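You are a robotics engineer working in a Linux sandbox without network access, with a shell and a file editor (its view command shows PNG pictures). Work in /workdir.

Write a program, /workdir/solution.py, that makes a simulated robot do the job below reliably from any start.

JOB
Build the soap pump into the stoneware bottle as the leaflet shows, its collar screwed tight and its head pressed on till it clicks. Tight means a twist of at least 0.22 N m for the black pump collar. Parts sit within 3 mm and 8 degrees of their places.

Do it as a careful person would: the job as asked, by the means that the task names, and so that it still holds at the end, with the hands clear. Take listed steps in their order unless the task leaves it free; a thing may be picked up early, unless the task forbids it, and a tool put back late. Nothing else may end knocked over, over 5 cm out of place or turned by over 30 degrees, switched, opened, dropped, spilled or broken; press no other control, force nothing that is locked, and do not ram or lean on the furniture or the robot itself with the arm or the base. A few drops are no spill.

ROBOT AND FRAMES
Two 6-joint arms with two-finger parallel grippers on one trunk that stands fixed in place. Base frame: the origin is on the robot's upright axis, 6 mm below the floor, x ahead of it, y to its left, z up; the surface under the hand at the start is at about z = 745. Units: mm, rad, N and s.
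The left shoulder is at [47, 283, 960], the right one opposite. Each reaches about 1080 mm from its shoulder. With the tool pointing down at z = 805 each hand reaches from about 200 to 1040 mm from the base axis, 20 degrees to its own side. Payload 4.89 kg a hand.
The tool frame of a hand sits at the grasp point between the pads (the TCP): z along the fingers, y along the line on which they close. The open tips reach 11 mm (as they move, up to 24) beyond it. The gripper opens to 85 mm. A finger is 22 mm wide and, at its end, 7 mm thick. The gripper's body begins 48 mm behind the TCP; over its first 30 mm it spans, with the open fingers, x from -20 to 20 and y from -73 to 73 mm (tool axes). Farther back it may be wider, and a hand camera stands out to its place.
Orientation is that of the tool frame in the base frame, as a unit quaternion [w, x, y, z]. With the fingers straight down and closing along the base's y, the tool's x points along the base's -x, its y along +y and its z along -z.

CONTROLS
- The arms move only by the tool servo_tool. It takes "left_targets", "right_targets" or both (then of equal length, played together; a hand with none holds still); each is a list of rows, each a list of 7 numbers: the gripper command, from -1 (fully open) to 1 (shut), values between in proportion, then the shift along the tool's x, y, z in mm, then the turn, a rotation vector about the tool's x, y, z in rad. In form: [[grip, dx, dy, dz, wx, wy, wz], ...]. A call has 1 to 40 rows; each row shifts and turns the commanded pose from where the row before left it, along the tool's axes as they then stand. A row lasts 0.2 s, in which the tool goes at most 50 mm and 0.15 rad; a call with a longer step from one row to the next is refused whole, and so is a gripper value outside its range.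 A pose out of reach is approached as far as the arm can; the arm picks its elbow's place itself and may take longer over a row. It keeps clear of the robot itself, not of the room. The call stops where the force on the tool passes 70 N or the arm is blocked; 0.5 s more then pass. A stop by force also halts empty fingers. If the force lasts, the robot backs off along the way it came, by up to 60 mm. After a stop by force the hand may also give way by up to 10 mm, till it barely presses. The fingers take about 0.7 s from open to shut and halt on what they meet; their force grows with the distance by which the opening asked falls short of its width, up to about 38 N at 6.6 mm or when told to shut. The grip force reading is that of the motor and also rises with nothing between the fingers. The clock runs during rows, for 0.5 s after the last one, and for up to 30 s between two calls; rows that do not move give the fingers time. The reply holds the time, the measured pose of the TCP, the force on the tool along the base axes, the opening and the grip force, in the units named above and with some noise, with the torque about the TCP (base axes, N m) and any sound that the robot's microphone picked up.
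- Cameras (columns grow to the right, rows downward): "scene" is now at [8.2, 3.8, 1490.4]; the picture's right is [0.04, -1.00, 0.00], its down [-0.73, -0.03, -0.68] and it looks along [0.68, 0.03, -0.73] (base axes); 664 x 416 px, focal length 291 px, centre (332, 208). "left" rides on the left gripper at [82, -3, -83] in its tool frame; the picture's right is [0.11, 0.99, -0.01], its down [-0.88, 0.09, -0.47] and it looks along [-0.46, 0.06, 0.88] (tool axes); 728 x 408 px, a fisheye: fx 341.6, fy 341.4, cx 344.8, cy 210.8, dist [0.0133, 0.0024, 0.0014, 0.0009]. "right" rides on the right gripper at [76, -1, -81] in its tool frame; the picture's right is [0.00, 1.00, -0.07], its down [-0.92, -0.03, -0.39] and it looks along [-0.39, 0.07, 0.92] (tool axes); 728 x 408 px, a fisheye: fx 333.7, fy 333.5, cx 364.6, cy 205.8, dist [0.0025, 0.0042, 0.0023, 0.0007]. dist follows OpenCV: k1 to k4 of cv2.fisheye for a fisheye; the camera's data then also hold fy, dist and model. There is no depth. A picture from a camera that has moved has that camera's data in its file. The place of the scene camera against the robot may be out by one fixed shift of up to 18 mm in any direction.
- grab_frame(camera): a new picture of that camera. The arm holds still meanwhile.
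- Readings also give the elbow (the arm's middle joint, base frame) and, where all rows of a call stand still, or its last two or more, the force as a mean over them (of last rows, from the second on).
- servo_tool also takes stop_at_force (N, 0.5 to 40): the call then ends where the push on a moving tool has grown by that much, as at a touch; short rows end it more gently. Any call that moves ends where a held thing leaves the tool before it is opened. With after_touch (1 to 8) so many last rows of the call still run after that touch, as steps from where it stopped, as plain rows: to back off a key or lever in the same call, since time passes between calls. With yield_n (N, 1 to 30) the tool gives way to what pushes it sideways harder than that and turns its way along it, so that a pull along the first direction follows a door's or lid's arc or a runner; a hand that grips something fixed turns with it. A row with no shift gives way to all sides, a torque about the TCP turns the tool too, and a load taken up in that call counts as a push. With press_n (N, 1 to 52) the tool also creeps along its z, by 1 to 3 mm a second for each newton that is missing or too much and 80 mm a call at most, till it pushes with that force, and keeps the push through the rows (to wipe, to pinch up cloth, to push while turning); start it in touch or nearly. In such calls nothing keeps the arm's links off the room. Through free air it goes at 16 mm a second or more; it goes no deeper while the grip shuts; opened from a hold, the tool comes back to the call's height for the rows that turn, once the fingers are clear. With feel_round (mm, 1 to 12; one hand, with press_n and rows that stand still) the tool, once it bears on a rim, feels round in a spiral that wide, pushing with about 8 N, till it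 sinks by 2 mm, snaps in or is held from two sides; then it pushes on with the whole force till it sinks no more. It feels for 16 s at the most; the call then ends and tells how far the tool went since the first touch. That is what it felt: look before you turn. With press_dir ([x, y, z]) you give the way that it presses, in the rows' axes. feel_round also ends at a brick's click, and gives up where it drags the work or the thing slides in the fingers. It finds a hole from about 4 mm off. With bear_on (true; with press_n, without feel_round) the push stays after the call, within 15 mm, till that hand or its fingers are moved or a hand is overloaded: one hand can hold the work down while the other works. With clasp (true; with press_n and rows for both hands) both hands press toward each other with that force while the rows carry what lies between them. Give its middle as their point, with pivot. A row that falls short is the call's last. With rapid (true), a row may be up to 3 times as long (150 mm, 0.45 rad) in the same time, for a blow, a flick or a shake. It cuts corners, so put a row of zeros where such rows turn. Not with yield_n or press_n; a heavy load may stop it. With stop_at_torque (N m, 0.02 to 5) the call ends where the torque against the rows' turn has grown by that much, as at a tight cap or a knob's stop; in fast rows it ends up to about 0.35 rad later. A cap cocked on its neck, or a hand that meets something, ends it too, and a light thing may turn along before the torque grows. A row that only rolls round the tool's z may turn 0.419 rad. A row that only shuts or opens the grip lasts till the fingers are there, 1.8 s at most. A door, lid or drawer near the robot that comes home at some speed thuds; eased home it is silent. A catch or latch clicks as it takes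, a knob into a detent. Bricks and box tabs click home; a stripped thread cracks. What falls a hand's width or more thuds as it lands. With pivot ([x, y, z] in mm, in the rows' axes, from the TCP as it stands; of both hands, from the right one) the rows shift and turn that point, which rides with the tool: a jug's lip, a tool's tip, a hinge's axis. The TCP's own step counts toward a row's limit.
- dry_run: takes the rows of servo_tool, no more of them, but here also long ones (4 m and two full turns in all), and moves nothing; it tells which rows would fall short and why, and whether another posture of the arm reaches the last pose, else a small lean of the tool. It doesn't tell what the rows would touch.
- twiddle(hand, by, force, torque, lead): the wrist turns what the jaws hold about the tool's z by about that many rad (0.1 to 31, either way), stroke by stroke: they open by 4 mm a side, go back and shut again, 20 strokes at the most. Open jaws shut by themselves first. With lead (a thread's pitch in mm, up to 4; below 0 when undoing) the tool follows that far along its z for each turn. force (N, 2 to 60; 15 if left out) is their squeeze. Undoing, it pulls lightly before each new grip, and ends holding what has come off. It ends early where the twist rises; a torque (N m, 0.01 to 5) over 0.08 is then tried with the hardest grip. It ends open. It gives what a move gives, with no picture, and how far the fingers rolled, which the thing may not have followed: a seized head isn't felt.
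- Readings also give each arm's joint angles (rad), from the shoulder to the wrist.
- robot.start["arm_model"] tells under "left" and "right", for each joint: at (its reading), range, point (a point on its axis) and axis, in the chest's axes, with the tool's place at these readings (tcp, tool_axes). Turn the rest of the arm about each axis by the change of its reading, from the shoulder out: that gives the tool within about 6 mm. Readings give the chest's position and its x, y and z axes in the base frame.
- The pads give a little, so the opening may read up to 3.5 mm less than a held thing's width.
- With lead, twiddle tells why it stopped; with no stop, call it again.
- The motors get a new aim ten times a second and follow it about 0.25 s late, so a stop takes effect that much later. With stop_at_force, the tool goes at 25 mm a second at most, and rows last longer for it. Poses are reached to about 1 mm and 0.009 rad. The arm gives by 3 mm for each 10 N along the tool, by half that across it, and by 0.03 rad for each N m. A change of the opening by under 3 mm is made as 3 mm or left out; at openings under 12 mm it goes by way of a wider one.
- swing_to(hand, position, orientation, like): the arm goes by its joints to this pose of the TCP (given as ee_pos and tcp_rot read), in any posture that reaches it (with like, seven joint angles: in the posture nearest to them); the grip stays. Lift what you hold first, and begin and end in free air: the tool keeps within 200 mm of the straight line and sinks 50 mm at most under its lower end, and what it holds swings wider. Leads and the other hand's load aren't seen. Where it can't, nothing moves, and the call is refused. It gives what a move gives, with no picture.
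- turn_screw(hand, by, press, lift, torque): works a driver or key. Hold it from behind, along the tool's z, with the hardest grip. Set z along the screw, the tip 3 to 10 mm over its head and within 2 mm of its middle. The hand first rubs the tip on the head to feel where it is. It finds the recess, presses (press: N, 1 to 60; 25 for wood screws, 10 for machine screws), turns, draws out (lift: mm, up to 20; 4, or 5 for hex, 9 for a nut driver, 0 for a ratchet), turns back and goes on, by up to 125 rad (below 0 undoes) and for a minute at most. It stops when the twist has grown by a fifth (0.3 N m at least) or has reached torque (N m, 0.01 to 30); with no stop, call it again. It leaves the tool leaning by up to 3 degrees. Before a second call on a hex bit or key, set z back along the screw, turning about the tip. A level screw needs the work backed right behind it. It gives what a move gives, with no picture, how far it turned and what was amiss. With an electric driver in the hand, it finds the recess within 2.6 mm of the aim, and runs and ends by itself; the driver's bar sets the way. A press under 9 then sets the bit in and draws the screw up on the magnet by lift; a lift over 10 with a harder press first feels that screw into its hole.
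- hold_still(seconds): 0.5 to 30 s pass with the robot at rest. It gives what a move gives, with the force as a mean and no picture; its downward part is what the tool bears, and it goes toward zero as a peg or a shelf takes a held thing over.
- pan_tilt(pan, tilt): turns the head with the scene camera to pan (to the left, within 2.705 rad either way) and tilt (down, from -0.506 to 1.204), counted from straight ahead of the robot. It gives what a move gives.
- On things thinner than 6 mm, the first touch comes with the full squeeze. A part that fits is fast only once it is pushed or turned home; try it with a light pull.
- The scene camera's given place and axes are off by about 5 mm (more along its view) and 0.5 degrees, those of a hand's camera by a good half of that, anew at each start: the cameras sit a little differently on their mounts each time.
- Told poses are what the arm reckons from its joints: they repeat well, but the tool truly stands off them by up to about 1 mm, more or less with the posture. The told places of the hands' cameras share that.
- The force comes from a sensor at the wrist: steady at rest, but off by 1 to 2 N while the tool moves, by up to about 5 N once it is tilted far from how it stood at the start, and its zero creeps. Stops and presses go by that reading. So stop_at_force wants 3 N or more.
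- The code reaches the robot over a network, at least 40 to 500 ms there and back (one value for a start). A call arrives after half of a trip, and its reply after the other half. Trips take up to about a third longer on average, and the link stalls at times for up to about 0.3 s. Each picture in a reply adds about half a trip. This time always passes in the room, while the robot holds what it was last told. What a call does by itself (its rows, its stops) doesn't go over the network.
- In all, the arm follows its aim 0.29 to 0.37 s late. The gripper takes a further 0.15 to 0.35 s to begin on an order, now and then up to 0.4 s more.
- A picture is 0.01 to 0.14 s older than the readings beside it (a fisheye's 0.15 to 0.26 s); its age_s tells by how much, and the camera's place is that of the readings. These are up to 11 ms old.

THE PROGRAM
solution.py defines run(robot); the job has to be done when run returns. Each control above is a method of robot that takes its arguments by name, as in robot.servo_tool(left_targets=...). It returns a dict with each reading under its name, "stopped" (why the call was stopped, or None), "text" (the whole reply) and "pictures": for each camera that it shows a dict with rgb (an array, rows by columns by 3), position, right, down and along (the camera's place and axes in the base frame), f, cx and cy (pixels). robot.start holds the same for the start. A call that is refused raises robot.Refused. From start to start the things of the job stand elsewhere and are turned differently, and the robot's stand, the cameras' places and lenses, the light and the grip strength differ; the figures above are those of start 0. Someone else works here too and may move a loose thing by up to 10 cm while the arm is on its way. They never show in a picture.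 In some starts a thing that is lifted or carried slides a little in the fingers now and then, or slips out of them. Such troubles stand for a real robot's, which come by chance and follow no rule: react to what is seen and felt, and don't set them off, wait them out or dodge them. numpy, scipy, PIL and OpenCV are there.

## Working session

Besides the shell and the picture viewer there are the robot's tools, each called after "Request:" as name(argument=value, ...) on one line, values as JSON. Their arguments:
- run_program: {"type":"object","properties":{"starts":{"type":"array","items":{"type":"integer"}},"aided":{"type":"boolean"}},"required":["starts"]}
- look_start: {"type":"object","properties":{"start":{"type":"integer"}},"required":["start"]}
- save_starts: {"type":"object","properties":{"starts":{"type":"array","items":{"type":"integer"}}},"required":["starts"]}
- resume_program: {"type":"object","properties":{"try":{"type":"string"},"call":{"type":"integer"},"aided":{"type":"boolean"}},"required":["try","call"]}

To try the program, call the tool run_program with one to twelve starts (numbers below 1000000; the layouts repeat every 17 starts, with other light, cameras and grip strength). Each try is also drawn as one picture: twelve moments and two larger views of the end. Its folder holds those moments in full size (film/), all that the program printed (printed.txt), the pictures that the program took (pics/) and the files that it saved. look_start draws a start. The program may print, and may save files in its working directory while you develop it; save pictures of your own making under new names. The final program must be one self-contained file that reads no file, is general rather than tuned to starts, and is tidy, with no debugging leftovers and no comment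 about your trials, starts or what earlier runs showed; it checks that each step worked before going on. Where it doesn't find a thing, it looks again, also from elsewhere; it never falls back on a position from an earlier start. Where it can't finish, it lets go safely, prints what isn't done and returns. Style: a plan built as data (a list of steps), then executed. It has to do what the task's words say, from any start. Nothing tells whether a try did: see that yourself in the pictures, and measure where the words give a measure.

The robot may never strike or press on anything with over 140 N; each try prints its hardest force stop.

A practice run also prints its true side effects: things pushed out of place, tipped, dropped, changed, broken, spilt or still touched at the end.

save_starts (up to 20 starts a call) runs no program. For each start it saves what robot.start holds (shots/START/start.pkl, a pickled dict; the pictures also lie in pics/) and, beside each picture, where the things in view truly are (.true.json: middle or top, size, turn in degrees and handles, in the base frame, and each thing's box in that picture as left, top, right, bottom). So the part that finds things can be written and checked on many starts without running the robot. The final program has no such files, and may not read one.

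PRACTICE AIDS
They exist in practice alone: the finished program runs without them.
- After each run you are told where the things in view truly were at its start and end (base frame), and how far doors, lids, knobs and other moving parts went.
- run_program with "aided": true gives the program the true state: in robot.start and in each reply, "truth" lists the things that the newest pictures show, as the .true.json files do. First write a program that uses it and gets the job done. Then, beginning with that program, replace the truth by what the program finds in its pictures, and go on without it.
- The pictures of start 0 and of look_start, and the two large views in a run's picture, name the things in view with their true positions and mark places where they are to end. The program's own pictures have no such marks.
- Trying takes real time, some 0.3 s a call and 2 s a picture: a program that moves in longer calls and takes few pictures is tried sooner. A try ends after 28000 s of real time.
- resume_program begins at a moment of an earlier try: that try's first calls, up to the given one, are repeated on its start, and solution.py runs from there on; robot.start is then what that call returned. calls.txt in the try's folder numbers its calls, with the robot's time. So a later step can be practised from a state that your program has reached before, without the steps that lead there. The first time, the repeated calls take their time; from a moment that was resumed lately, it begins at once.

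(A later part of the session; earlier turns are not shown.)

```bash
cd /workdir && cat src/h_steps.py
```

```text
# ---------------------------------------------------------------- looking

# Rounds of places to look at, in the board's frame (y toward the arm's side), each with a bearing.
BOARD_ROUND = ((-90, 190, 180), (40, 190, 140), (-40, 20, 150))
WIDER_ROUNDS = (((60, 60, 110), (-220, 60, 140), (-120, 280, 150), (50, 240, 180)),
                BOARD_ROUND,
                ((-300, 150, 170), (-200, 400, 170), (0, 430, 150), (0, 100, 90), (-130, 100, 110)))


def view_of(room, picture, camera):
    return View(picture, camera, [hand_body(arm.pose, arm.opening) for arm in room.arms])


def look(room, arm):
    arm.rest()
    view = view_of(room, room.robot.grab_frame(camera=arm.side)['pictures'][arm.side], arm.camera)
    view.balance(room.board.outward(lattice(span(120, 15), span(280, 15), [0])))
    return view


def tour(room, stations, distances=(320, 360, 400), elevations=(65, 55, 75, 45)):
    """Views by both hands. For an arm, stations gives the places to look at, each with a bearing."""
    views = []
    for arm in sorted(room.arms, key=lambda arm: -norm(arm.pose.p - arm.parking.p)):
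        arm.set_jaws(FULL_OPENING)
        for target, bearing in stations(arm):
            poses = viewpoints(arm, target, distances, elevations, (bearing, 180), 15)
            if room.travel_to_any(arm, (pose for pose in poses if pose.p[2] > room.safe_height())):
                views.append(look(room, arm))
        room.park(arm)
    return views


def tour_board(room, spots):
    return tour(room, lambda arm: [(room.board.outward([x, y * arm.sign, 0]), bearing) for x, y, bearing in spots])


def tour_round(room, place, **manner):
    return tour(room, lambda arm: [(room.ground(place), bearing) for bearing in (165, 115)], **manner)


def note_parts(room, names, views, places=None):
    """Note where the views show these parts. Returns the ones that they don't show."""
    missing = []
    for name in names:
        pose = spot(room, name, views, places)
        if pose is None:
            missing.append(name)
        elif name == 'bottle':
            move_bottle(room, pose)
            room.bottle_lost = False
        else:
            room.poses[name] = pose
    return missing


def search(room, names):
    """Look for parts from ever more places."""
    for spots in WIDER_ROUNDS:
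        if names:
            names = note_parts(room, names, tour_board(room, spots))
    if names:
        raise Trouble('not found: the ' + ', the '.join(names))


def find_again(room, name):
    """Search for a part that has gone from its place, and look closely at whatever seems to be it."""
    for spots in (None, *WIDER_ROUNDS):
        views = tour_board(room, spots) if spots else tour_round(room, room.last_seen[name])
        for _ in range(2):
            pose = spot(room, name, views)
            if pose is None:
                break
            lead = pose.outward(Z * PARTS[name].bulk * room.scale)
            close = tour_round(room, lead, distances=(230, 270, 320), elevations=(50, 65))
            if not note_parts(room, [name], close, [room.ground(lead)]):
                return
            room.false_leads[name].append(lead)
    raise Trouble(f'the {name} is not found')


def calibrate_arm(arm, views):
    bare = [view.unblocked() for view in views if view.camera is arm.camera]
    sightings = [(view, pad) for view in bare for pad in pad_bodies(view.carrier, FULL_OPENING)]
    if calibrate(arm.camera, sightings) < 0.3:
        raise Trouble(f'the {arm.side} camera does not show its fingers')


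def survey(room):
    """Find the board, the bottle and the parts that lie ready."""
    names = [name for name in sorted(PARTS, key=lambda name: -PARTS[name].width)
             if name not in room.built and (name in room.poses or name not in room.last_seen)]
    for name in room.poses.keys() - {'bottle', *room.built}:
        room.forget(name)
    room.bottle_lost = True
    for arm in room.arms:
        arm.set_jaws(FULL_OPENING)
    pictures = {side: room.robot.grab_frame(camera=side)['pictures'][side] for side in ('scene', 'left', 'right')}
    views = [view_of(room, pictures[arm.side], arm.camera) for arm in room.arms]
    for arm in room.arms:
        calibrate_arm(arm, views)
    overall = views + [view_of(room, pictures['scene'], Camera(Pose(), pictures['scene']))]
    board = spot_board(overall, TABLE_Z + BOARD_THICKNESS)
    fit(product(overall, [board]), spreads=(6, 4, 3, 2, 1.3, 0.9))
    room.furnish(board)
    close = tour_board(room, BOARD_ROUND)
    for arm in room.arms:
        calibrate_arm(arm, views + close)
    if fit(product(close, [board]), spreads=(14, 9, 6, 4, 3, 2, 1.3, 0.9)) < 0.5:
        raise Trouble('the board is not found')
    room.furnish(board)
    search(room, [name for name in note_parts(room, names, close) if name not in room.last_seen])


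def watch(room, observer, height, worker_poses=()):
    """Bring a hand's camera beside the bottle, out of the way of the other hand at these poses."""
    observer.set_jaws(FULL_OPENING)
    gauges = [room.gauge(observer, FULL_OPENING, other_pose=pose) for pose in worker_poses]
    target = room.over_bottle(height).p
    poses = viewpoints(observer, target, (190, 215, 245, 290), (18, 28), (100, 85, 115, 130, 150), 34)
    if not room.travel_to_any(observer, (pose for pose in poses if all(gaps(pose).min() > 12 for gaps in gauges))):
        raise Trouble('there is no free place from which to watch the bottle')


def look_at_bottle(room, *arms, unsure=()):
    """Views of the bottle by these hands, and its pose as the first of them finds it."""
    views = [look(room, arm) for arm in arms]
    if not track_bottle(room, views, unsure):
        room.bottle_lost = True
        raise Trouble('the bottle is not where it was')
    return views


def look_into_chamber(room, arm):
    arm.set_jaws(60)
    room.park(room.other(arm))
    poses = viewpoints(arm, room.top('chamber'), (150, 180), (90,), (115, 140, 90, 60, 30, 180), 8)
    if not room.travel_to_any(arm, poses):
        raise Trouble('there is no free place from which to look into the chamber')
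    return look_at_bottle(room, arm)[0]


def inspect(room, arm, name):
    """Look whether a part sits in or on the bottle, and note it as built if it does."""
    part = PARTS[name]
    if part.sunk:
        pose = spot_in_chamber(room, name, look_into_chamber(room, arm))
    else:
        pose = spot_on_bottle(room, name, look_at_bottle(room, arm, room.other(arm), unsure=[name]))
    if pose:
        room.poses[name] = pose
        room.built += [name] * (name not in room.built)
    return bool(pose)


# ---------------------------------------------------------------- handling

# Where a part is tried in turn if it doesn't go in: off its line along the pads, and across them.
TRIAL_OFFSETS = ((0, 0), (0, 0), (1.2, 0), (-1.2, 0), (0, 1.2), (0, -1.2), (2.4, 0), (-2.4, 0),
                 (1.4, 1.4), (-1.4, 1.4), (-1.4, -1.4), (1.4, -1.4))


def open_and_lift(arm):
    width, arm.load = arm.load.width, None
    arm.set_jaws(max(width, arm.opening) + SPARE_OPENING)
    arm.back_off(Z, HOVER)


def reach_for(room, name):
    """Bring an open hand over a part. Returns the arm, and the hold that it is set for."""
    arm, hold = choose_hold(room, name)
    room.park(room.other(arm))
    arm.set_jaws(hold.width + SPARE_OPENING)
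    room.travel(arm, hand_for(room, hold).shifted(Z * HOVER))
    return arm, hold


def sound_ground(room, arm):
    """Touch the top below with the open fingers. Returns how much higher than thought it is."""
    start = arm.pose
    fingers = start.outward(hand_points(arm.opening))
    gap = (fingers - room.ground(fingers))[:, 2].min()
    arm.feel(start.shifted(-Z * (gap + 6)), force=4)
    return arm.pose.p[2] - start.p[2] + gap


def close_on(room, arm, hold):
    """From just over a part: lower the hand and close it. Returns whether it holds the part as planned."""
    arm.feel(hand_for(room, hold).shifted(Z * 8), step=4)
    if room.shapes[hold.name].height < 12 and angle_between(arm.pose.z, -Z) < 8 * DEG:
        error = sound_ground(room, arm)
        if abs(error) > 4.5:
            return False
        room.poses[hold.name] = room.poses[hold.name].shifted(Z * error)
    hand = hand_for(room, hold)
    if not any(arm.feel(hand) or arm.pose.p[2] < hand.p[2] + 2 for _ in range(2)):
        room.blocked_hands.append(hand)
        return False
    arm.set_jaws(hold.shut_to)
    return (6 if PARTS[hold.name].soft else hold.width - 3) < arm.opening < hold.width + 3


def comes_up(arm, idle_force):
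    """Lift what the fingers have closed on a little. If it is too heavy for a part, set it back."""
    start = arm.pose
    arm.back_off(Z, 6)
    if arm.force[2] > idle_force[2] - 4:
        return True
    arm.follow([start], step=2)
    return False


def take(room, arm, hold):
    idle_force = arm.force
    closed = close_on(room, arm, hold)
    hand = arm.pose
    if not (closed and comes_up(arm, idle_force)):
        place = room.forget(hold.name)
        if closed or arm.opening < 3:
            room.false_leads[hold.name].append(place)
        raise Trouble(f'the fingers did not get hold of the {hold.name}')
    pose = hand.inverse() @ room.poses.pop(hold.name)
    if not PARTS[hold.name].faced:
        pose = Pose(pose.p, axes_from(pose.z, np.cross(Y, pose.z)))     # its y lies along the squeeze
    arm.load = replace(hold, pose=pose.shifted(-Y * pose.outward(hold.pinch)[1]))
    arm.back_off(way_up(room, arm), 35)


def fetch(room, name):
    """Take a part up. Returns the arm that holds it."""
    for _ in range(5):
        for lost in [other for other in PARTS if other not in room.poses]:      # any of them may be in the way
            find_again(room, lost)
        arm, hold = reach_for(room, name)
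        hand = hand_for(room, hold)
        if not track(room, name, look(room, arm)):
            room.forget(name)
        elif norm(hand_for(room, hold).p - hand.p) < 4:
            take(room, arm, hold)
            return arm
    raise Trouble(f'the {name} does not stay in its place')


def put_down(room, arm):
    """Lay what a hand holds on the board."""
    room.park(room.other(arm))
    for hand in resting_places(room, arm):
        if room.travel_to_any(arm, [hand.shifted(Z * 25)]):
            arm.feel(hand.shifted(-Z * 6), force=4)
            open_and_lift(arm)
            return
    raise Trouble(f'there is no free place for the {arm.load.name}')


def fetch_freely(room, name):
    """Take a part up; if there is no room for that, first move its nearest neighbour aside."""
    def distance(other):
        return norm(room.body(other).middle - room.body(name).middle)

    try:
        return fetch(room, name)
    except NoRoom:
        neighbour = min(room.poses.keys() - {name, 'bottle', 'ball', *room.built}, key=distance, default=None)
        if neighbour is None or distance(neighbour) > 80:
            raise
    put_down(room, fetch(room, neighbour))
    return fetch(room, name)


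def upright_at(room, arm, foot):
    """The hand's pose at which its load stands upright on this point, the right way round."""
    part = arm.pose @ arm.load.pose
    axes = room.poses['bottle'].R if PARTS[arm.load.name].faced else turn_onto(part.z, Z) @ part.R
    return Pose(foot, axes) @ arm.load.pose.inverse()


def line_up(room, arm, entry):
    """By both cameras, bring the load upright over its opening, with this height on it just short of that."""
    onto = PARTS[arm.load.name].onto
    for _ in range(5):
        views = look_at_bottle(room, arm, room.other(arm))
        if not PARTS[arm.load.name].shiny and track_load(room, arm, views) < 0.15:
            raise Trouble(f'the {arm.load.name} does not sit in the fingers as it should')
        goal = upright_at(room, arm, room.top(onto) + Z * (5 - entry * room.scale))
        if goal.is_near(arm.pose, 2, 1.5):
            return
        if not arm.reaches(goal):
            raise Trouble(f'the {arm.load.name} sits askew in the fingers')
        if not arm.feel(goal, step=2.5):
            raise Trouble(f'the {arm.load.name} touched something short of its opening')


def lower_in(room, arm, offset):
    """Lower the lined-up load till it can be let go. Returns whether it got that far."""
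    part = PARTS[arm.load.name]
    mouth = room.top(part.onto) - Z * part.entries[-1] * room.scale + offset
    end = room.over_bottle(part.let_go[0]).p
    gentle = min(part.push, 8)
    for foot, force, step in ((mouth + Z * 1.5, gentle, 1), (mouth - Z * 3, gentle, 1), (end, part.push, 1.5)):
        if not arm.feel(upright_at(room, arm, foot), force, step):
            break
    return room.height_of(arm.pose @ arm.load.pose) < part.let_go[1]


def set_in(room, arm, axes):
    """Carry the load to the bottle, turned so, and lower it in."""
    name, hold = arm.load.name, arm.load.pose.inverse()
    part = PARTS[name]
    top = room.top(part.onto)
    room.travel(arm, Pose(top + Z * 16, axes) @ hold)
    lowest = Pose(room.over_bottle(part.let_go[0]).p, axes) @ hold
    watch(room, room.other(arm), room.height_of(Pose(top)) + 15, [lowest])
    for entry in part.entries[:-1]:
        line_up(room, arm, entry)
    for along, across in TRIAL_OFFSETS:
        line_up(room, arm, part.entries[-1])
        lined_up = arm.pose
        if lower_in(room, arm, along * unit(np.cross(arm.pose.y, Z)) + across * arm.pose.y):
            return
        arm.follow([arm.pose.shifted(Z * (lined_up.p - arm.pose.p))], step=3)
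    raise Trouble(f'the {name} does not go in')


def install(room, name):
    """Take a part, if need be lay it down the right way up and take it anew, and set it into its place."""
    if name not in room.poses and room.is_over_bottle(room.last_seen[name]) and check_bottle_for(room, name):
        return
    for _ in range(5):
        arm = fetch_freely(room, name)
        axes = setting_axes(room, arm, arm.load, spare_roll=0.1)
        if axes is None:
            put_down(room, arm)
            continue
        set_in(room, arm, axes)
        open_and_lift(arm)
        if inspect(room, arm, name):
            return
        raise Trouble(f'the {name} is not on the bottle')
    raise Trouble(f'the {name} does not come to lie so that it can be set in')


def hover(room, opening):
    """Bring the nearer hand over what is built, and the other beside it to watch. Returns the first."""
    top = room.over_bottle(max(room.height_of(Pose(room.top(name))) for name in ['bottle', *room.built])).p
    for arm in sorted(room.arms, key=lambda arm: norm(arm.pose.p - top)):
        hand = Pose(top + Z * tip_reach(0), axes_from(-Z, heading(arm.sign * 115 * DEG)))
        if arm.reaches(hand.shifted(Z * HOVER)):
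            if room.route(arm, hand.shifted(Z * HOVER)) is None:
                room.park(room.other(arm))
            room.travel(arm, hand.shifted(Z * HOVER))
            arm.set_jaws(opening)
            watch(room, room.other(arm), room.height_of(Pose(top)), [hand.shifted(-Z * 15)])
            return arm
    raise Trouble('no hand reaches over the bottle')


def check_bottle_for(room, name):
    return inspect(room, hover(room, 60), name)


def press_home(room, name, opening, forces):
    """Press on a part's top with the finger tips, unless it is home already."""
    if room.is_home(name, slack=1.5):
        return
    arm = hover(room, opening)
    top = room.over_bottle(room.height_of(Pose(room.top(name)))).p
    hand = Pose(top + Z * tip_reach(opening), arm.pose.R)
    arm.clicked = False
    arm.feel(hand.shifted(Z * 4), step=4)
    arm.feel(hand.shifted(-Z * 15), forces[0] - 8)
    for force in forces:
        arm.servo(np.zeros((8, 6)), press_n=force)
        if arm.clicked:
            break
    arm.back_off(Z, HOVER)
    arm.set_jaws(60)
    if not inspect(room, arm, name) or not (arm.clicked or room.is_home(name)):
        raise Trouble(f'the {name} is not home')


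def turn_nozzle(room):
    """Turn the head till its nozzle stands over the label, unless it does already."""
    def angle_to_go():
        return wrap(azimuth(room.poses['bottle'].x) - azimuth(room.poses['head'].x))

    if abs(angle_to_go()) < 4 * DEG:
        return
    arm, hold = reach_for(room, 'head')
    watch(room, room.other(arm), PARTS['head'].seat, [hand_for(room, hold)])
    if not inspect(room, arm, 'head') or not close_on(room, arm, hold):
        raise Trouble('the fingers did not get hold of the head')
    arm.follow([spun(arm.pose, room.poses['head'].p, turn(Z * angle_to_go()))], turn_step=0.03, stop_at_torque=0.3)
    arm.set_jaws(hold.width + SPARE_OPENING)
    arm.back_off(Z, HOVER)
    if not inspect(room, arm, 'head') or abs(angle_to_go()) > 4 * DEG:
        raise Trouble('the nozzle is not over the label')


TIGHT = 0.4       # N m


def steady_bottle(room):
    """Take the bottle by its body. Returns the arm that holds it."""
    for arm in room.arms:
        room.park(arm)
    for holder, hold in screwing_holds(room):
        holder.set_jaws(FULL_OPENING)
        if room.travel_to_any(holder, [room.poses['bottle'] @ hold @ Pose(-Z * 70)]):
            look_at_bottle(room, holder)
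            for back in (25, 0):
                if not holder.feel(room.poses['bottle'] @ hold @ Pose(-Z * back), step=4):
                    raise Trouble('the fingers touched something beside the bottle')
            holder.set_jaws(PARTS['bottle'].width * room.scale + 5)
            holder.set_jaws(0)
            if abs(holder.opening - PARTS['bottle'].width * room.scale) > 3:
                raise Trouble('the fingers did not close on the bottle')
            return holder
    raise Trouble('no hand can steady the bottle')


def screw_stroke(arm, idle_twist):
    """Turn the gripped collar as far as the wrist goes. Returns whether it has come tight."""
    twist, firm = 0, 0
    while arm.roll(arm.pose) < 2.4:
        angle = 0.25 if twist < 0.15 else 0.04
        if not arm.servo([[0, 0, 0, 0, 0, angle], [0] * 6, [0] * 6], press_n=6):
            raise Trouble('the hand was stopped while it turned the collar')
        twist = arm.torque[2] - idle_twist
        firm += twist > 0.3
        if twist > 0.6 or firm >= 3 and twist > TIGHT:
            return True
    return False


def screw_collar(room):
    """One hand steadies the bottle while the other turns the collar down, stroke by stroke."""
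    part = PARTS['collar']
    width = part.width * room.scale
    over_foot = part.grips[0].height * room.scale - part.depth + tip_reach(width)
    level, lowest = (pose.p[2] + over_foot for pose in (room.poses['collar'], room.over_bottle(part.seat)))
    holder = steady_bottle(room)
    arm = room.other(holder)

    def on_axis(z, roll=-2.6):
        return arm.rolled(np.array([*room.poses['bottle'].p[:2], z]), -Z, roll)

    arm.set_jaws(width + SPARE_OPENING)
    room.travel(arm, on_axis(level + 60))
    for _ in range(8):
        fit_bottle(room, [look(room, arm), look(room, holder)])
        if not arm.feel(on_axis(level), step=4):
            raise Trouble('the fingers touched something over the collar')
        idle_twist = arm.torque[2]
        arm.set_jaws(0)
        if abs(arm.opening - width) > 3:
            raise Trouble('the fingers did not close on the collar')
        tight = screw_stroke(arm, idle_twist)
        level = max(lowest, arm.pose.p[2])
        arm.set_jaws(width + SPARE_OPENING)
        if tight:
            break
        arm.follow([on_axis(level + 15, arm.roll(arm.pose)), on_axis(level + 15)])
    arm.back_off(Z, 65)
    holder.set_jaws(FULL_OPENING)
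    holder.back_off(-holder.pose.z, 70)
    if not (check_bottle_for(room, 'collar') and room.is_home('collar') and tight):
        raise Trouble('the collar has not come tight on its seat')


def clear_hands(room):
    """Lay down or let go of whatever is held, and take both hands well away."""
    for arm in sorted(room.arms, key=lambda arm: -arm.pose.p[2]):
        if arm.load:
            arm.back_off(Z, 30 + room.shapes[arm.load.name].height)
            put_down(room, arm)
        elif norm(arm.pose.p - arm.parking.p) > 10:
            if arm.asked_opening < max(1, arm.opening - 2):
                arm.set_jaws(arm.opening + SPARE_OPENING)
            arm.back_off(-arm.pose.z, 60)
    for arm in sorted(room.arms, key=lambda arm: -arm.pose.p[2]):
        room.park(arm)
```

```bash
cd /workdir && cat dev/s.sh; ls runs/048_start237 | head; grep -n "PRINT" runs/048_start237/trace.txt | head; cat dev/wrap.py
```

```text
#!/bin/bash
# s.sh START from-pattern nlines [width] [exclude]
sed -n "/$2/,\$p" $(ls /workdir/runs/*_start$1/trace.txt | tail -1) | grep -v ' \(fetch\|set_in\|inspect\|clear_hands\) \|lower_in [a-z]* \[[^#]*$\|take [^#]*$\|calibrate' | grep -v "${5:-zzzz}" | sed 's/  */ /g; s/^ *[0-9]* [0-9]* [0-9]* //; s/PRINT [^:]*:/!!/; s/\[ /[/g; s/\. /.0 /g' | cut -c1-${4:-125} | head -$3
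calls.txt
film
film.png
log2.pkl
pics
printed.txt
solution.py
trace.txt
110: 147  255  336 PRINT let the ball into the chamber: the ball is not on the bottle
155: 262  448  489 PRINT let the ball into the chamber: the ball is not found
206: 369  626  631 PRINT let the ball into the chamber: the ball is not found
247: 469  792  761 PRINT let the ball into the chamber: the ball is not found
298: 576  971  902 PRINT let the ball into the chamber: the ball is not found
349: 690 1164 1063 PRINT let the ball into the chamber: the ball is not found
400: 804 1357 1228 PRINT let the ball into the chamber: the ball is not found
451: 918 1550 1395 PRINT let the ball into the chamber: the ball is not found
453: 918 1550 1395 PRINT Not done: let the ball into the chamber; set the spring on the ball; set the blue piston on the spring; press the piston home; set the black collar over the piston; screw the collar tight; slide the yellow sleeve onto the piston; set the head on, its nozzle over the label; press the head on till it clicks; see that the nozzle has stayed over the label; take the hands away

# ================= dev wrapper
import pickle, time as _time, traceback, functools
np.set_printoptions(precision=1, suppress=True, linewidth=200)
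class D: pass
D.log=[]; D.T={}; D.lines=[]; D.stack=[]; D.room=None; D.calls=0; D.t0=_time.time(); D.t=0
def dsay(*a): D.lines.append('%4d %4.0f %4.0f '%(D.calls,D.t,_time.time()-D.t0)+'  '*len(D.stack)+' '.join(str(x) for x in a))
def dfmt(v):
    if isinstance(v,(float,np.floating)): return '%.2f'%v
    if isinstance(v,Arm): return v.side
    if isinstance(v,Pose): return 'P%s tilt %.1f az %.0f'%(v.p,min(angle_between(v.z,Z),angle_between(v.z,-Z))/DEG,azimuth(v.x)/DEG)
    if isinstance(v,(tuple,list)): return '('+' '.join(dfmt(x) for x in v[:9])+')' if len(v)<10 else '[%d]'%len(v)
    if isinstance(v,(Room,View,Body)) or np.ndim(v)==2: return ''
    if isinstance(v,Hold): return '%s w%.0f lean %.0f pad %s'%(v.name,v.width,angle_between(v.pose.z,-Z)/DEG,v.pose.outward(v.pinch)-Z*tip_reach(v.width))
    return str(v)
class Spy:
    def __init__(s,r): s._r=r; s.start=r.start; s.Refused=r.Refused
    def __getattr__(s,k):
        f=getattr(s._r,k)
        def g(**kw):
            r=f(**kw); D.calls+=1; D.t=r.get('t',D.t)
            for t in r.get('truth',[]) if k=='grab_frame' else []: D.T[t['name'].split()[-1]]=t
            if r.get('stopped'): dsay('STOP',re.sub('the force on the tool changed.*','force',r['stopped'][15:]).split(';')[0][:90],[(a.side,a.pose.p) for a in D.room.arms if a.load] if 'left the' in r['stopped'] else '')
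            for l in r['text'].split('\n'):
                if 'heard' in l: dsay('SOUND',l)
            if k=='grab_frame':
                m=D.room; pic=dict(r['pictures'][kw['camera']]); pic['rgb']=cv2.imencode('.png',np.asarray(pic['rgb']))[1]
                D.log.append(dict(tag='/'.join(D.stack),side=kw['camera'],pic=pic,truth=r.get('truth',[]),call=D.calls,
                    hands={b.side:(b.pose.p,b.pose.R,b.opening) for b in m.arms},
                    cams={b.side:[(c.p,c.R) for c in (b.camera.told_mount,b.camera.mount)] for b in m.arms},
                    loads={b.side:(b.load.name,b.load.pose.p,b.load.pose.R) for b in m.arms if b.load},
                    poses={n:(p.p,p.R) for n,p in m.poses.items()},built=list(m.built),
                    board=(m.board.p,m.board.R,m.scale) if hasattr(m,'board') else None))
            return r
        return g
def derr(n,pose=None):
    m=D.room; pose=pose or m.poses.get(n)
    if pose is None: return ''
    s=''
    if 'bottle' in m.poses and n!='bottle' and norm((pose.p-m.poses['bottle'].p)[:2])<25:
        s='rel %s h %.1f tilt %.1f '%((pose.p-m.poses['bottle'].p)[:2],m.height_of(pose),angle_between(pose.z,Z)/DEG)
        if n=='head': s+='yaw %.1f '%(wrap(azimuth(pose.x)-azimuth(m.poses['bottle'].x))/DEG)
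    if n in D.T:
        t=D.T[n]; s+='| err %s tilt %.0f/%d'%(m.body(n,pose).middle-t['centre'],angle_between(pose.z,Z)/DEG,t['tilt'])
        if PARTS[n].faced: s+=' yaw %.1f'%(wrap(azimuth(pose.x)-(t['yaw']-90)*DEG)/DEG)
    return s
def dheld(a): return derr(a.load.name,a.pose@a.load.pose) if a.load else ''
EXTRA=dict(spot=lambda a,r:derr(a[1],r) if r else '', track=lambda a,r:derr(a[1]), track_bottle=lambda a,r:'%s %.1f '%(D.room.poses['bottle'].p,azimuth(D.room.poses['bottle'].x)/DEG)+derr('bottle'),
    track_load=lambda a,r:'inhand %s '%a[1].load.pose.p+dheld(a[1]), spot_on_bottle=lambda a,r:derr(a[1],r) if r else '', lower_in=lambda a,r:dheld(a[1]).split('|')[0]+str(a[1].force),
    take=lambda a,r:'opening %.1f'%a[1].opening, screw_stroke=lambda a,r:'%s %s %.2f roll %.1f'%(a[0].pose.p,a[0].force,a[0].torque[2],a[0].roll(a[0].pose)))
def dwrap(name,nest):
    f=globals()[name]
    @functools.wraps(f)
    def g(*a,**k):
        head=name+' '+' '.join(x for x in (dfmt(x) for x in [*a,*k.values()] if not (isinstance(x,list) and x and isinstance(x[0],(View,Body)))) if x)
        if nest: dsay(head); D.stack.append(' '.join(head.split()[:2]) if nest>1 else name)
        try: r=f(*a,**k)
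        finally:
            if nest: D.stack.pop()
        if not nest or name in EXTRA: dsay(head,'#%d'%(len(D.log)-1),'->',dfmt(r),'m%.2f'%D.m,EXTRA[name](a,r) if name in EXTRA else '')
        return r
    globals()[name]=g
D.m=0
_match=match
def match(*a,**k):
    r=_match(*a,**k); D.m=r.max(); return r
for n in 'survey turn_nozzle install press_home screw_collar clear_hands'.split(): dwrap(n,2)
for n in 'search find_again fetch take set_in inspect put_down steady_bottle lower_in'.split(): dwrap(n,1)
for n in 'spot try_at track track_bottle track_load spot_on_bottle light_in_bore screw_stroke calibrate'.split(): dwrap(n,0)
PLAN=[(t,globals()[a.__name__],d) for t,a,d in PLAN]
_init=Room.__init__
def _i(s,r): D.room=s; _init(s,r)
Room.__init__=_i
_print=print
def print(*a): (D.__dict__.get("n",0)<3 or "one" in a[0][:9] or "built" in a[0]) and _print(" ".join(a)[-90:] if "Not done" not in a[0] else a[0][:50]); D.n=D.__dict__.get("n",0)+1; dsay('PRINT',*a)
_run=run
def run(robot):
    t0=_time.time()
    try: _run(Spy(robot))
    except Exception: dsay(traceback.format_exc()); print("CRASH",traceback.format_exc()[-120:])
    finally:
        _print('calls',D.calls,'pics',len(D.log),'t %.0f real %.0f cpu %.0f'%(D.t,_time.time()-t0,_time.process_time()))
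        pickle.dump(D.log,open('log2.pkl','wb')); open('trace.txt','w').write('\n'.join(D.lines)+'\n')
```

```bash
cd /workdir && sed -n '70,156p' runs/048_start237/trace.txt | sed 's/  */ /g' | cut -c1-200
```

```text
 70 119 173 track_bottle (seal) #17 -> True m0.39 [787.3 -25.2 753.1] 174.4 
 70 119 173 spot_on_bottle seal #17 -> P[787.3 -25.2 877.4] tilt 0.0 az 174 m0.62 rel [0. 0.] h 130.8 tilt 0.0 
 70 119 173 install chamber
 70 119 173 fetch chamber
 75 130 182 track chamber #18 -> True m0.61 
 75 130 182 take right chamber w32 lean 84 pad [ 0. 0. -2.7]
 80 140 192 take right chamber w32 lean 84 pad [ 0. 0. -2.7] #18 -> None m0.61 opening 31.4
 80 140 192 set_in right
 86 152 208 track_bottle () #20 -> True m0.38 [787.1 -25.3 752.9] 175.2 
 86 152 209 track_load right #20 -> 0.65 m0.64 inhand [118.6 -1.2 31.2] rel [-1.1 -3.2] h 157.2 tilt 1.6 
 91 156 216 track_bottle () #22 -> True m0.38 [787.1 -25.3 752.8] 175.2 
 91 156 216 track_load right #22 -> 0.56 m0.55 inhand [119.3 -1.2 30.1] rel [-0.3 -1.4] h 145.8 tilt 0.7 
 95 159 221 track_bottle () #24 -> True m0.38 [787.1 -25.4 752.8] 175.2 
 95 159 222 track_load right #24 -> 0.56 m0.56 inhand [119.3 -1.2 30. ] rel [-0.3 -1.4] h 145.7 tilt 0.7 
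 100 168 234 track_bottle () #26 -> True m0.36 [788. -24.6 753.6] 175.1 
 100 168 235 track_load right #26 -> 0.58 m0.58 inhand [118.1 -1.4 33.8] rel [-0.1 2. ] h 74.6 tilt 1.6 
 105 172 241 track_bottle () #28 -> True m0.38 [788.4 -24.2 753.5] 175.1 
 105 172 241 track_load right #28 -> 0.61 m0.61 inhand [118.3 -1. 34.5] rel [-0.1 1.4] h 74.1 tilt 0.8 
 105 172 241 lower_in right [0. 0. 0.]
 108 182 258 lower_in right [0. 0. 0.] #28 -> True m0.61 rel [-0.5 0.5] h 29.1 tilt 0.4 [0.2 2.1 3.1]
 110 185 262 inspect right chamber
 114 188 266 track_bottle (chamber) #30 -> True m0.39 [787.9 -24.6 753.5] 175.2 
 114 188 266 spot_on_bottle chamber #30 -> P[787.9 -24.6 769.3] tilt 0.0 az 175 m0.61 rel [0. 0.] h 16.6 tilt 0.0 
 114 188 266 press_home chamber 14 (22 31 40)
 114 188 266 install ball
 114 188 266 fetch ball
 119 204 279 track ball #31 -> True m0.61 
 119 204 279 take left ball w10 lean 0 pad [ 0. 0. -3.4]
 121 211 286 STOP 18 (left hand): force 
 125 218 296 take left ball w10 lean 0 pad [ 0. 0. -3.4] #31 -> None m0.61 opening 10.4
 125 218 296 set_in left
 132 231 311 track_bottle () #33 -> True m0.38 [786.1 -24.4 753.2] 177.7 
 137 235 318 track_bottle () #35 -> True m0.37 [786.5 -24.4 753. ] 176.5 
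 137 235 318 lower_in left [0. 0. 0.]
 139 239 323 STOP 5 (left hand): force 
 140 240 325 lower_in left [0. 0. 0.] #35 -> True m0.37 rel [ 0.5 -0.2] h 151.2 tilt 0.2 [0. 0.1 0.4]
 142 244 328 inspect left ball
 147 255 336 track_bottle () #36 -> True m0.41 [786.1 -24. 753.8] 174.7 
 147 255 336 light_in_bore (6.80 7.60) #36 -> 60.27 m0.41 
 147 255 336 light_in_bore (1 2 3) #36 -> 57.98 m0.41 
 147 255 336 PRINT let the ball into the chamber: the ball is not on the bottle
 147 255 336 clear_hands 
 149 262 341 install ball
 151 271 346 inspect left ball
 155 280 353 track_bottle () #37 -> True m0.39 [786.1 -24.2 754.2] 174.8 
 155 280 353 light_in_bore (6.80 7.60) #37 -> 60.16 m0.39 
 155 280 353 light_in_bore (1 2 3) #37 -> 62.60 m0.39 
 155 280 353 fetch ball
 155 280 353 find_again ball
 170 307 373 spot ball #41 -> P[772.6 157. 764.3] tilt 0.0 az -5 m0.39 
 184 335 394 try_at ball [772.6 157. 765.3] 0 #45 -> (0.18 P[770.9 156.1 765.3] tilt 0.0 az -5) m0.18 
 184 335 394 try_at ball [772.6 157. 752.5] 0 #45 -> (0.69 P[772.6 155.6 752.5] tilt 0.0 az 3) m0.69 
 184 335 394 spot ball ([772.6 157. 752.5]) #45 -> None m0.69 
 184 335 395 try_at ball [772.6 157. 765.3] 0 #45 -> (0.28 P[767.5 147.3 765.3] tilt 0.0 az -0) m0.28 
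 184 335 395 try_at ball [772.7 148.4 752.5] 0 #45 -> (0.61 P[773.2 155. 752.5] tilt 0.0 az 1) m0.61 
 184 335 395 try_at ball [ 969. -204.6 743.9] 0 #45 -> (0.23 P[ 972.3 -211.5 743.9] tilt 0.0 az 12) m0.23 
 184 335 395 try_at ball [864.8 145. 752.5] 0 #45 -> (0.64 P[858.7 155. 752.5] tilt 0.0 az -4) m0.64 
 184 335 395 try_at ball [854.3 65.5 752.5] 0 #45 -> (0.42 P[855.6 72.7 752.5] tilt 0.0 az 1) m0.42 
 184 335 395 try_at ball [985.4 -1.2 743.9] 0 #45 -> (0.16 P[988.4 -5.3 743.9] tilt 0.0 az 3) m0.16 
 184 335 395 try_at ball [975.3 -76.6 752.5] 0 #45 -> (0.16 P[976.2 -75.9 752.5] tilt 0.0 az -17) m0.16 
 184 335 395 spot ball #45 -> None m0.16 
 210 374 426 try_at ball [772.6 157. 765.3] 0 #53 -> (0.30 P[770.9 159. 765.3] tilt 0.0 az 9) m0.30 
 210 374 427 try_at ball [864.8 145. 752.5] 0 #53 -> (0.00 P[861.4 155.6 752.5] tilt 0.0 az -1) m0.00 
 210 374 427 try_at ball [858.3 65.2 752.5] 0 #53 -> (0.44 P[857.5 73.5 752.5] tilt 0.0 az -2) m0.44 
 210 374 427 try_at ball [ 843.5 -118.2 752.5] 0 #53 -> (0.38 P[ 845. -132. 752.5] tilt 0.0 az -1) m0.38 
 210 374 427 try_at ball [924.6 140.1 752.5] 0 #53 -> (0.39 P[924.2 143.4 752.5] tilt 0.0 az -0) m0.39 
 210 374 427 try_at ball [ 846.1 -335.1 752.5] 0 #53 -> (0.11 P[ 855. -337.9 743.9] tilt 0.0 az -10) m0.11 
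 210 374 427 try_at ball [ 786.3 -330.3 752.5] 0 #53 -> (0.02 P[ 787.3 -331.8 743.9] tilt 0.0 az -14) m0.02 
 210 374 427 spot ball #53 -> None m0.02 
 230 403 450 try_at ball [772.6 157. 765.3] 0 #59 -> (0.29 P[770.4 155.6 765.3] tilt 0.0 az -14) m0.29 
 230 403 450 try_at ball [ 965.6 -196.3 752.5] 0 #59 -> (0.19 P[ 965.9 -192.3 752.5] tilt 0.0 az 12) m0.19 
 230 403 450 try_at ball [ 973.4 -100.6 752.5] 0 #59 -> (0.10 P[ 975. -103.3 752.5] tilt 0.0 az -4) m0.10 
 230 403 450 try_at ball [772.7 148.4 752.5] 0 #59 -> (0.55 P[772.5 155.7 752.5] tilt 0.0 az -1) m0.55 
 230 403 450 try_at ball [ 968.9 -156.4 752.5] 0 #59 -> (0.19 P[ 968.9 -159.8 752.5] tilt 0.0 az -10) m0.19 
 230 403 450 try_at ball [864.8 145. 752.5] 0 #59 -> (0.59 P[859.6 154.7 752.5] tilt 0.0 az 1) m0.59 
 230 403 450 try_at ball [997.3 146.3 743.9] 0 #59 -> (0.25 P[1001.8 149.2 743.9] tilt 0.0 az -9) m0.25 
 230 403 450 spot ball #59 -> None m0.25 
 262 448 488 try_at ball [772.6 157. 765.3] 0 #69 -> (0.18 P[774.9 157.4 765.3] tilt 0.0 az 17) m0.18 
 262 448 489 try_at ball [447. 339.2 743.9] 0 #69 -> (0.08 P[448.2 330.2 743.9] tilt 0.0 az 19) m0.08 
 262 448 489 try_at ball [772.7 148.4 752.5] 0 #69 -> (0.61 P[771.6 156.6 752.5] tilt 0.0 az 0) m0.61 
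 262 448 489 try_at ball [854.3 65.5 752.5] 0 #69 -> (0.33 P[856.6 75.1 752.5] tilt 0.0 az -0) m0.33 
 262 448 489 try_at ball [ 581.3 -185.3 743.9] 0 #69 -> (0.46 P[ 577.2 -172.5 743.9] tilt 0.0 az -0) m0.46 
 262 448 489 try_at ball [ 843.5 -118.2 752.5] 0 #69 -> (0.56 P[ 843.6 -130.4 752.5] tilt 0.0 az -0) m0.56 
 262 448 489 try_at ball [ 671.6 -309. 743.9] 0 #69 -> (0.01 P[ 677.9 -321.9 752.5] tilt 0.0 az 0) m0.01 
 262 448 489 spot ball #69 -> None m0.01 
 262 448 489 PRINT let the ball into the chamber: the ball is not found
 262 448 489 clear_hands 
```

```bash
cd /workdir && cat dev/core.py dev/v.py; cat src/i_plan.py
```

```text
import os
os.environ['OMP_NUM_THREADS']='1'; os.environ['OPENBLAS_NUM_THREADS']='1'
import glob,pickle,sys,time,re
for f in sorted(glob.glob('/workdir/src/*.py')): exec(compile(open(f).read(),f,'exec'))
cv2.setNumThreads(1)
np.set_printoptions(precision=2,suppress=True,linewidth=200)
from geo import grid
def load(run):
    log=pickle.load(open(f'/workdir/runs/{run}/log.pkl','rb')); T={}
    for e in log:
        e['seen']=[t['name'].split()[-1] for t in e.get('truth',[])]
        for t in e.get('truth',[]): T[t['name'].split()[-1]]=t
        e['T']=dict(T)
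    return log
def overlay(view,bodies,c=None,half=None,n=400,gamma=0.6,label='',others=(),img=None):
    c=bodies[0].middle if c is None else c; half=half or bodies[0].mesh.radius*1.25
    uv=view.project(c); k=n/(2*half/view.pixel_size(c))
    M=np.array([[-k,0,n/2+k*uv[0]],[0,-k,n/2+k*uv[1]]])
    src=view.rgb if img is None else np.dstack([img*255]*3)
    im=cv2.warpAffine((255*(src.clip(0,255)/255.)**gamma).astype(np.uint8)[...,::-1].copy(),M,(n,n),flags=cv2.INTER_CUBIC)
    for b in bodies:
        t=Trace(view,b,[*bodies,*others],b.mesh.radius/view.pixel_size(b.middle)/max(1,7/k))
        for p,o in zip(t.pixels,t.outline):
            q=M@[*p,1]; cv2.circle(im,(int(round(q[0])),int(round(q[1]))),1,(0,255,0) if o else (255,0,255),-1)
    cv2.putText(im,label,(3,14),0,.45,(0,255,255)); return im
def save(ims,cols,name='m'): cv2.imwrite(f'/workdir/dev/{name}.png',grid(ims,cols))
TINT=dict(bottle='green',seal='red',chamber='white',ball='steel',spring='steel',piston='blue',collar='black',sleeve='yellow',head='black')
def true_pose(n,t,shape):
    c=np.array(t['centre'])
    if n=='chamber' and t['tilt']>45:
        a=heading((t['yaw']-90)*DEG)*np.cos(6.3*DEG)+Z*np.sin(6.3*DEG); R=axes_from(a,Z)
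    else: R=turn(Z*(t['yaw']-90)*DEG)
    return Pose(c-R@shape.mesh.middle,R)
def true_board(log):
    b=[e['T']['board'] for e in log if 'board' in e['T']][0]; k=b['size'][0]/640
    return Body(board_mesh(),Pose([*b['centre'][:2],b['foot_top_z'][0]+BOARD_THICKNESS*k],turn(Z*(b['yaw']+90)*DEG)),(.4,.4,.6,0,0,.006,.001),size=k)
def Hd(e,side=None): return Pose(*e['hands'][side or e['side']][:2])
def views_of(log,board,cams=None):
    cams={} if cams is None else cams
    for e in log:
        if e['side']=='scene': continue
        cam=cams.setdefault(e['side'],Camera(Hd(e),e['pic']))
        e['view']=View(e['pic'],cam,Hd(e),[hand_body(Hd(e,k),e['hands'][k][2]) for k in e['hands']])
        e['view'].balance(board.pose.outward(lattice(span(120,20),span(280,20),[0])))
    return cams
class Rb: pass
_start=pickle.load(open('/workdir/shots/5/start.pkl','rb'))
def load2(run):
    log=pickle.load(open(sorted(glob.glob(f'/workdir/runs/{run}/log2.pkl'))[-1],'rb')); T={}
    for e in log:
        e['seen']=[t['name'].split()[-1] for t in e['truth']]
        for t in e['truth']: T[t['name'].split()[-1]]=t
        e['T']=dict(T)
    return log
def pic_of(e): return dict(e['pic'],rgb=cv2.imdecode(e['pic']['rgb'],1))
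def room_of(e):
    rb=Rb(); rb.start=_start; room=Room(rb); p,R,k=e['board']; room.furnish(Body(None,Pose(p,R),size=k))
    room.poses={n:Pose(*v) for n,v in e['poses'].items()}; room.built=list(e['built'])
    for a in room.arms:
        a.pose=Pose(*e['hands'][a.side][:2]); a.opening=e['hands'][a.side][2]
        a.camera.told_mount,a.camera.mount=(Pose(*c) for c in e['cams'][a.side])
        if a.side in e['loads']:
            n,p,R=e['loads'][a.side][:3]; a.load=mk_hold(n,Pose(p,R),k)
    return room
def mk_hold(n,pose,k): g=PARTS[n].grips[0]; return Hold(n,pose,Z*g.height*k,g.width*k)
def view2(room,e):
    a=room.arms[e['side']=='right']; v=View(pic_of(e),a.camera,[hand_body(Hd(e,k),e['hands'][k][2]) for k in e['hands']])
    v.balance(room.board.outward(lattice(span(120,15),span(280,15),[0]))); return v
# v.py run:idx:name[:half][:t]  overlay of a part as the program had it at the next picture; t = tint image
from core import *
ims=[]
for arg in sys.argv[1:]:
    run,i,n,*r=arg.split(':'); log=load2('*_start'+run if '_' not in run else run) ; i=int(i); e=log[i]; room=room_of(e if e['poses'] else log[9]); v=view2(room,e)
    a=[a for a in room.arms if a.load and a.load.name==n]
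    b=room.held_body(a[0]) if a else room.body(n,room.poses.get(n) or true_pose(n,e['T'][n],room.shapes[n]))
    half=float(r[0]) if r and r[0] else b.mesh.radius*1.6
    ims.append(overlay(v,[b],None,half,380,.7,arg,others=room.bodies(without=[n]),img=v.tint(b.tint) if 't' in r else None))
save(ims,4)
# ---------------------------------------------------------------- the plan

ATTEMPTS = 8

PLAN = [
    ('find the board and the parts', survey, {}),
    ('set the red seal into the neck', install, dict(name='seal')),
    ('press the seal home', press_home, dict(name='seal', opening=20, forces=(22, 31, 40, 48))),
    ('lower the white chamber through the seal', install, dict(name='chamber')),
    ('press the chamber home', press_home, dict(name='chamber', opening=14, forces=(22, 31, 40))),
    ('let the ball into the chamber', install, dict(name='ball')),
    ('set the spring on the ball', install, dict(name='spring')),
    ('set the blue piston on the spring', install, dict(name='piston')),
    ('press the piston home', press_home, dict(name='piston', opening=0, forces=(15,))),
    ('set the black collar over the piston', install, dict(name='collar')),
    ('screw the collar tight', screw_collar, {}),
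    ('slide the yellow sleeve onto the piston', install, dict(name='sleeve')),
    ('set the head on, its nozzle over the label', install, dict(name='head')),
    ('press the head on till it clicks', press_home, dict(name='head', opening=0, forces=(22, 32, 42, 52, 52))),
    ('see that the nozzle has stayed over the label', turn_nozzle, {}),
    ('take the hands away', clear_hands, {}),
]


def carry_out(room, title, action, details):
    """Try a step till its own checks pass. Returns whether they did."""
    for _ in range(ATTEMPTS):
        try:
            if room.bottle_lost and action is not survey:
                survey(room)
            action(room, **details)
            return True
        except (Trouble, room.robot.Refused) as trouble:
            print(f'{title}: {trouble}')
            recover(room)
    return False


def recover(room):
    for _ in range(3):
        try:
            return clear_hands(room)
        except (Trouble, room.robot.Refused) as trouble:
            print(f'while clearing the hands: {trouble}')


def run(robot):
    room = Room(robot)
    for number, step in enumerate(PLAN):
        if not carry_out(room, *step):
            print('Not done: ' + '; '.join(title for title, _, _ in PLAN[number:]))
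            return
    print('The pump is built.')
```

```bash
cd /workdir && cat src/b_shapes.py
```

```text
# ---------------------------------------------------------------- shapes

class Mesh:
    """A surface of quads. Each loft is a closed run of rings: up the outside, down the inside."""

    def __init__(self, *lofts):
        self.lofts = lofts
        edges, faces = [], []
        for a in lofts:
            b, d = np.roll(a, -1, 1), np.roll(a, -1, 0)
            c = np.roll(b, -1, 0)
            normal, middle = unit(np.cross(c - a, d - b).round(6)), (a + b + c + d) / 4
            faces += [np.stack(corners, 2).reshape(-1, 3, 3) for corners in ((a, b, c), (a, c, d))]
            for end, axis in ((b, 0), (d, 1)):
                beside = np.roll(normal, 1, axis)
                convex = (dot(middle - (a + end) / 2, beside) < -1e-6) & (norm(normal) > 0.5)
                edges.append(np.stack([a, end, normal, beside], 2)[convex & (norm(end - a) > 1e-6)])
        self.starts, self.ends, self.left, self.right = np.vstack(edges).transpose(1, 0, 2)
        self.sharp = dot(self.left, self.right) < np.cos(50 * DEG)
        faces = np.vstack(faces)
        self.faces = faces[norm(np.cross(faces[:, 1] - faces[:, 0], faces[:, 2] - faces[:, 0])) > 1e-6]
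        self.middle = (self.starts.min(0) + self.starts.max(0)) / 2
        self.radius = norm(self.starts - self.middle).max()

    def squashed(self, share):
        return Mesh(*(loft * (1, share, 1) for loft in self.lofts))

    def edges_from(self, eye, spacing):
        """Points spread over the edges that face the eye: where they are, the way of their edge,
        the way out of the body, and whether they lie on its outline."""
        facing = [dot(eye - self.starts, side) > 0 for side in (self.left, self.right)]
        outline = facing[0] != facing[1]
        chosen = np.flatnonzero(outline | facing[0] & self.sharp)
        lengths = norm(unit(self.starts[chosen] - eye) - unit(self.ends[chosen] - eye))
        marks = np.cumsum([0, *lengths])
        place = np.interp(np.arange(spacing / 2, marks[-1], spacing), marks, np.arange(len(marks)))
        i = chosen[place.astype(int)]
        along = self.ends[i] - self.starts[i]
        return self.starts[i] + along * (place % 1)[:, None], unit(along), self.left[i] + self.right[i], outline[i]

    def hides(self, eye, points, slack=1.5):
        """Which points lie behind the body, by more than the slack, as seen from the eye."""
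        rays, hidden = points - eye, np.zeros(len(points), bool)
        near = norm(np.cross(unit(rays), self.middle - eye)) < self.radius
        if near.any():
            corners = (self.faces - eye).astype(np.float32)
            duals = np.cross(np.roll(corners, -1, 1), np.roll(corners, -2, 1))
            volumes = dot(duals[:, 0], corners[:, 0])
            duals = duals[volumes < -1] / volumes[volumes < -1, None, None]
            rays = (rays - slack * unit(rays))[near].T.astype(np.float32)
            a, b, c = (duals[:, k] @ rays for k in range(3))
            hidden[near] = ((a >= 0) & (b >= 0) & (c >= 0) & (a + b + c > 1)).any(0)
        return hidden


def circle(count):
    return heading((np.arange(count) + 0.5) * 2 * np.pi / count)


def sphere(count):
    """Directions spread evenly all round."""
    ups = np.linspace(-1, 1, count)[:, None]
    return heading(np.arange(count) * 2.4) * np.sqrt(1 - ups ** 2) + Z * ups


def turned_loft(profile, count=32):
    """Rings of (height, radius), or squares of (height, half width, radius of the corners)."""
    ring = circle(count)
    return np.array([ring * p[-1] + np.sign(ring) * (p[1] - p[-1]) + Z * p[0] for p in profile])


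def box_loft(low, high):
    cube = np.sign(turned_loft(((-1, 0), (-1, 1), (1, 1), (1, 0)), 4))
    return np.add(low, (cube + 1) / 2 * np.subtract(high, low))


def tube_loft(path, radius):
    path = np.array(path, float)
    rings = [p + radius * circle(12) @ axes_from(way, Y).T for p, way in zip(path, np.gradient(path, axis=0))]
    return np.array([0 * rings[0] + path[0], *rings, 0 * rings[0] + path[-1]])


# A part's frame sits in the middle of its foot, with z up its axis as it is built in, and x
# toward its label or nozzle. The board's sits in the middle of its top, with x toward the leaflet.
# Sizes are nominal: their common scale is measured on the board.

BOARD_HALF, BOARD_THICKNESS = np.array([150.0, 320.0]), 9.0
PEGS = ((-85, 190, 5.5, 14), (10, 200, 9.8, 56), (10, 110, 5, 10), (10, -110, 12.8, 8), (-85, -200, 4.7, 12.3))
NOZZLE, NOZZLE_RADIUS = ((13, 0, 18.7), (37.5, 0, 18), (47, 0, 12.8)), 3.4
LABEL = ((28.75, -16.3, 35.8), (28.95, 16.3, 80.1))
PROFILES = {      # up the outside, then down the inside
    'bottle': (((0, 26.8, 10.5), (2.4, 28.8, 12.5), (110, 28.8, 12.5), (112.9, 28.2, 12.8), (116.8, 17.8),
                (121, 17.8), (124, 18.3), (136.7, 18.3), (137.8, 17.6)),
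               ((137.8, 14.4), (136.8, 13.4), (110, 13.4), (110, 0), (0, 0))),
    'seal': (((0, 13.2), (7, 13.2), (7, 18), (9.8, 18)), ((9.8, 11.5), (0, 11.7))),
    'chamber': (((0, 3.1), (71.6, 3.1), (82, 11.1), (124, 11.1), (124, 17), (127, 17), (127, 12.4), (135, 12.4)),
                ((135, 9.3), (95, 9), (95, 0), (0, 0))),
    'ball': (tuple((5.5 - 5.5 * np.cos(a), 5.5 * np.sin(a)) for a in np.linspace(0, np.pi, 15)), ()),
    'spring': (((0, 8.2), (28, 8.2)), ((28, 0), (0, 0))),
    'piston': (((0, 8.3), (13, 8.3), (13, 5.3), (57.5, 5.3)), ((57.5, 2.7), (13, 2.7), (13, 0), (0, 0))),
    'collar': (((0, 22.1), (20, 22.1), (21, 21.1), (21, 16), (29.2, 16), (30.2, 14.7)),
               ((30.2, 6.2), (20, 6.2), (20, 19.5), (0, 19.5))),
    'sleeve': (((0, 9.9), (0.6, 10.5), (15.8, 10.5)), ((15.8, 6.05), (0, 6.05))),
    'head': (((0, 8.5), (14.9, 8.5), (14.9, 14.7), (22.4, 14.7), (24, 13.8)), ((24, 0), (14, 0), (14, 5.6), (0, 5.6))),
}


class Shape:
    """A part's form at its true size: as a mesh to see it, as blocks and points to keep clear."""

    def __init__(self, name, scale):
        outside, inside = ([np.array(p, float) * scale for p in run] for run in PROFILES[name])
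        lofts = [turned_loft(outside + inside)]
        self.height = outside[-1][0]
        self.blocks = [Block(Pose(Z * (a[0] + b[0]) / 2), (wide[1], wide[1], (b[0] - a[0]) / 2), wide[-1])
                       for a, b in zip(outside, outside[1:]) if b[0] > a[0]
                       for wide in [a if a[1] > b[1] else b]]
        if name == 'ball':
            self.blocks = [cylinder(Pose(), 0, self.height, self.height / 2)]
        if name == 'head':
            lofts.append(tube_loft(NOZZLE, NOZZLE_RADIUS) * scale)
            bends = np.array(NOZZLE) * scale
            self.blocks += [cylinder(Pose(a, axes_from(b - a, Y)), 0, norm(b - a), NOZZLE_RADIUS * scale)
                            for a, b in zip(bends, bends[1:])]
        if name == 'bottle':
            lofts.append(box_loft(*LABEL) * scale)
        rings = turned_loft(outside, 16)
        runs = [np.linspace(a, b, int((b - a)[0, 2] / 10) + 2) for a, b in zip(rings, rings[1:])]
        self.points = np.unique(np.vstack([run.reshape(-1, 3) for run in runs + lofts[1:]]), axis=0)
        self.mesh = Mesh(*lofts)


@dataclass(frozen=True)
class Grip:
    """A place by which a part can be taken: across a round stretch, or from end to end."""
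    height: float
    width: float
    ahead: float = 0            # a stretch that lies ahead of the axis runs along x
    end_to_end: bool = False
    shut_to: float = 0          # the jaws close no further, where the full force would squeeze the part out


@dataclass(frozen=True)
class Part:
    """How a part looks, how it is held and where it goes. Lengths are nominal, angles in degrees."""
    tint: str
    rests: tuple                # the tilts at which it can lie on a flat top, the handiest first
    bulk: float                 # how far up it its bulk is
    grips: tuple                # where it can be taken; it is set in by the first
    depth: float = 0            # how far the finger tips reach past that place
    onto: str = None            # the part with whose top it is lined up
    seat: float = 0             # its foot's height over the bottle's, once it is home
    let_go: tuple = ()          # the least and the most of that height at which it is let go
    push: float = 0             # the force with which it is set in
    lean: float = 20            # how far the hand may lean from its axis for that
    entries: tuple = (0,)       # how far up it are the places that have to find the opening
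    soft: bool = False          # it squashes in the grip
    faced: bool = False         # it has a front, which has to face the right way
    snug: bool = False          # once home, it has no play on the bottle
    sunk: bool = False          # it ends inside the chamber

    @property
    def width(self):
        return self.grips[0].width

    @property
    def shiny(self):
        """It mirrors the room, so that its edges are too faint to be measured from one side."""
        return self.tint == 'steel'


PARTS = {
    'bottle': Part('green', (0,), bulk=60, grips=(Grip(60, 57.6),), faced=True),
    'seal': Part('red', (0, 180), bulk=6, grips=(Grip(8.4, 36), Grip(1, 26.4, shut_to=14)), depth=5,
                 onto='bottle', seat=130.8, let_go=(133, 143), push=5, lean=6, soft=True, snug=True),
    'chamber': Part('white', (83.6,), bulk=114,
                    grips=(Grip(125.5, 33.6), Grip(108, 22.2), Grip(90, 22.2), Grip(58, 6.2)), depth=5,
                    onto='seal', seat=16.6, let_go=(30, 48), push=32, lean=90, entries=(0, 72), snug=True),
    'ball': Part('steel', (0,), bulk=5.5, grips=(Grip(5.5, 11),), depth=3.4,
                 onto='chamber', seat=96.2, let_go=(146, 153), push=4, lean=12, sunk=True),
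    'spring': Part('steel', (0, 90), bulk=14, grips=(Grip(22, 16.4), Grip(14, 28, end_to_end=True)), depth=5,
                   onto='chamber', seat=102.5, let_go=(137, 145), push=6, sunk=True),
    'piston': Part('blue', (0, 94), bulk=24,
                   grips=(Grip(48, 10.7), Grip(6.5, 16.6), Grip(28.7, 57.5, end_to_end=True)), depth=9,
                   onto='chamber', seat=131, let_go=(129, 146), push=12),
    'collar': Part('black', (0, 90, 180), bulk=14, grips=(Grip(14, 44.6),), depth=7,
                   onto='piston', seat=125.7, let_go=(130, 137), push=10, snug=True),
    'sleeve': Part('yellow', (0, 90), bulk=8, grips=(Grip(11, 21), Grip(7.9, 15.8, end_to_end=True)), depth=5,
                   onto='piston', seat=155.7, let_go=(154, 170), push=8),
    'head': Part('black', (0, 67, -67, 180), bulk=17,
                 grips=(Grip(19, 29.8), Grip(6, 17), Grip(18.3, 6.8, ahead=28)), depth=6,
                 onto='piston', seat=172.8, let_go=(172, 185), push=18, faced=True),
}
```

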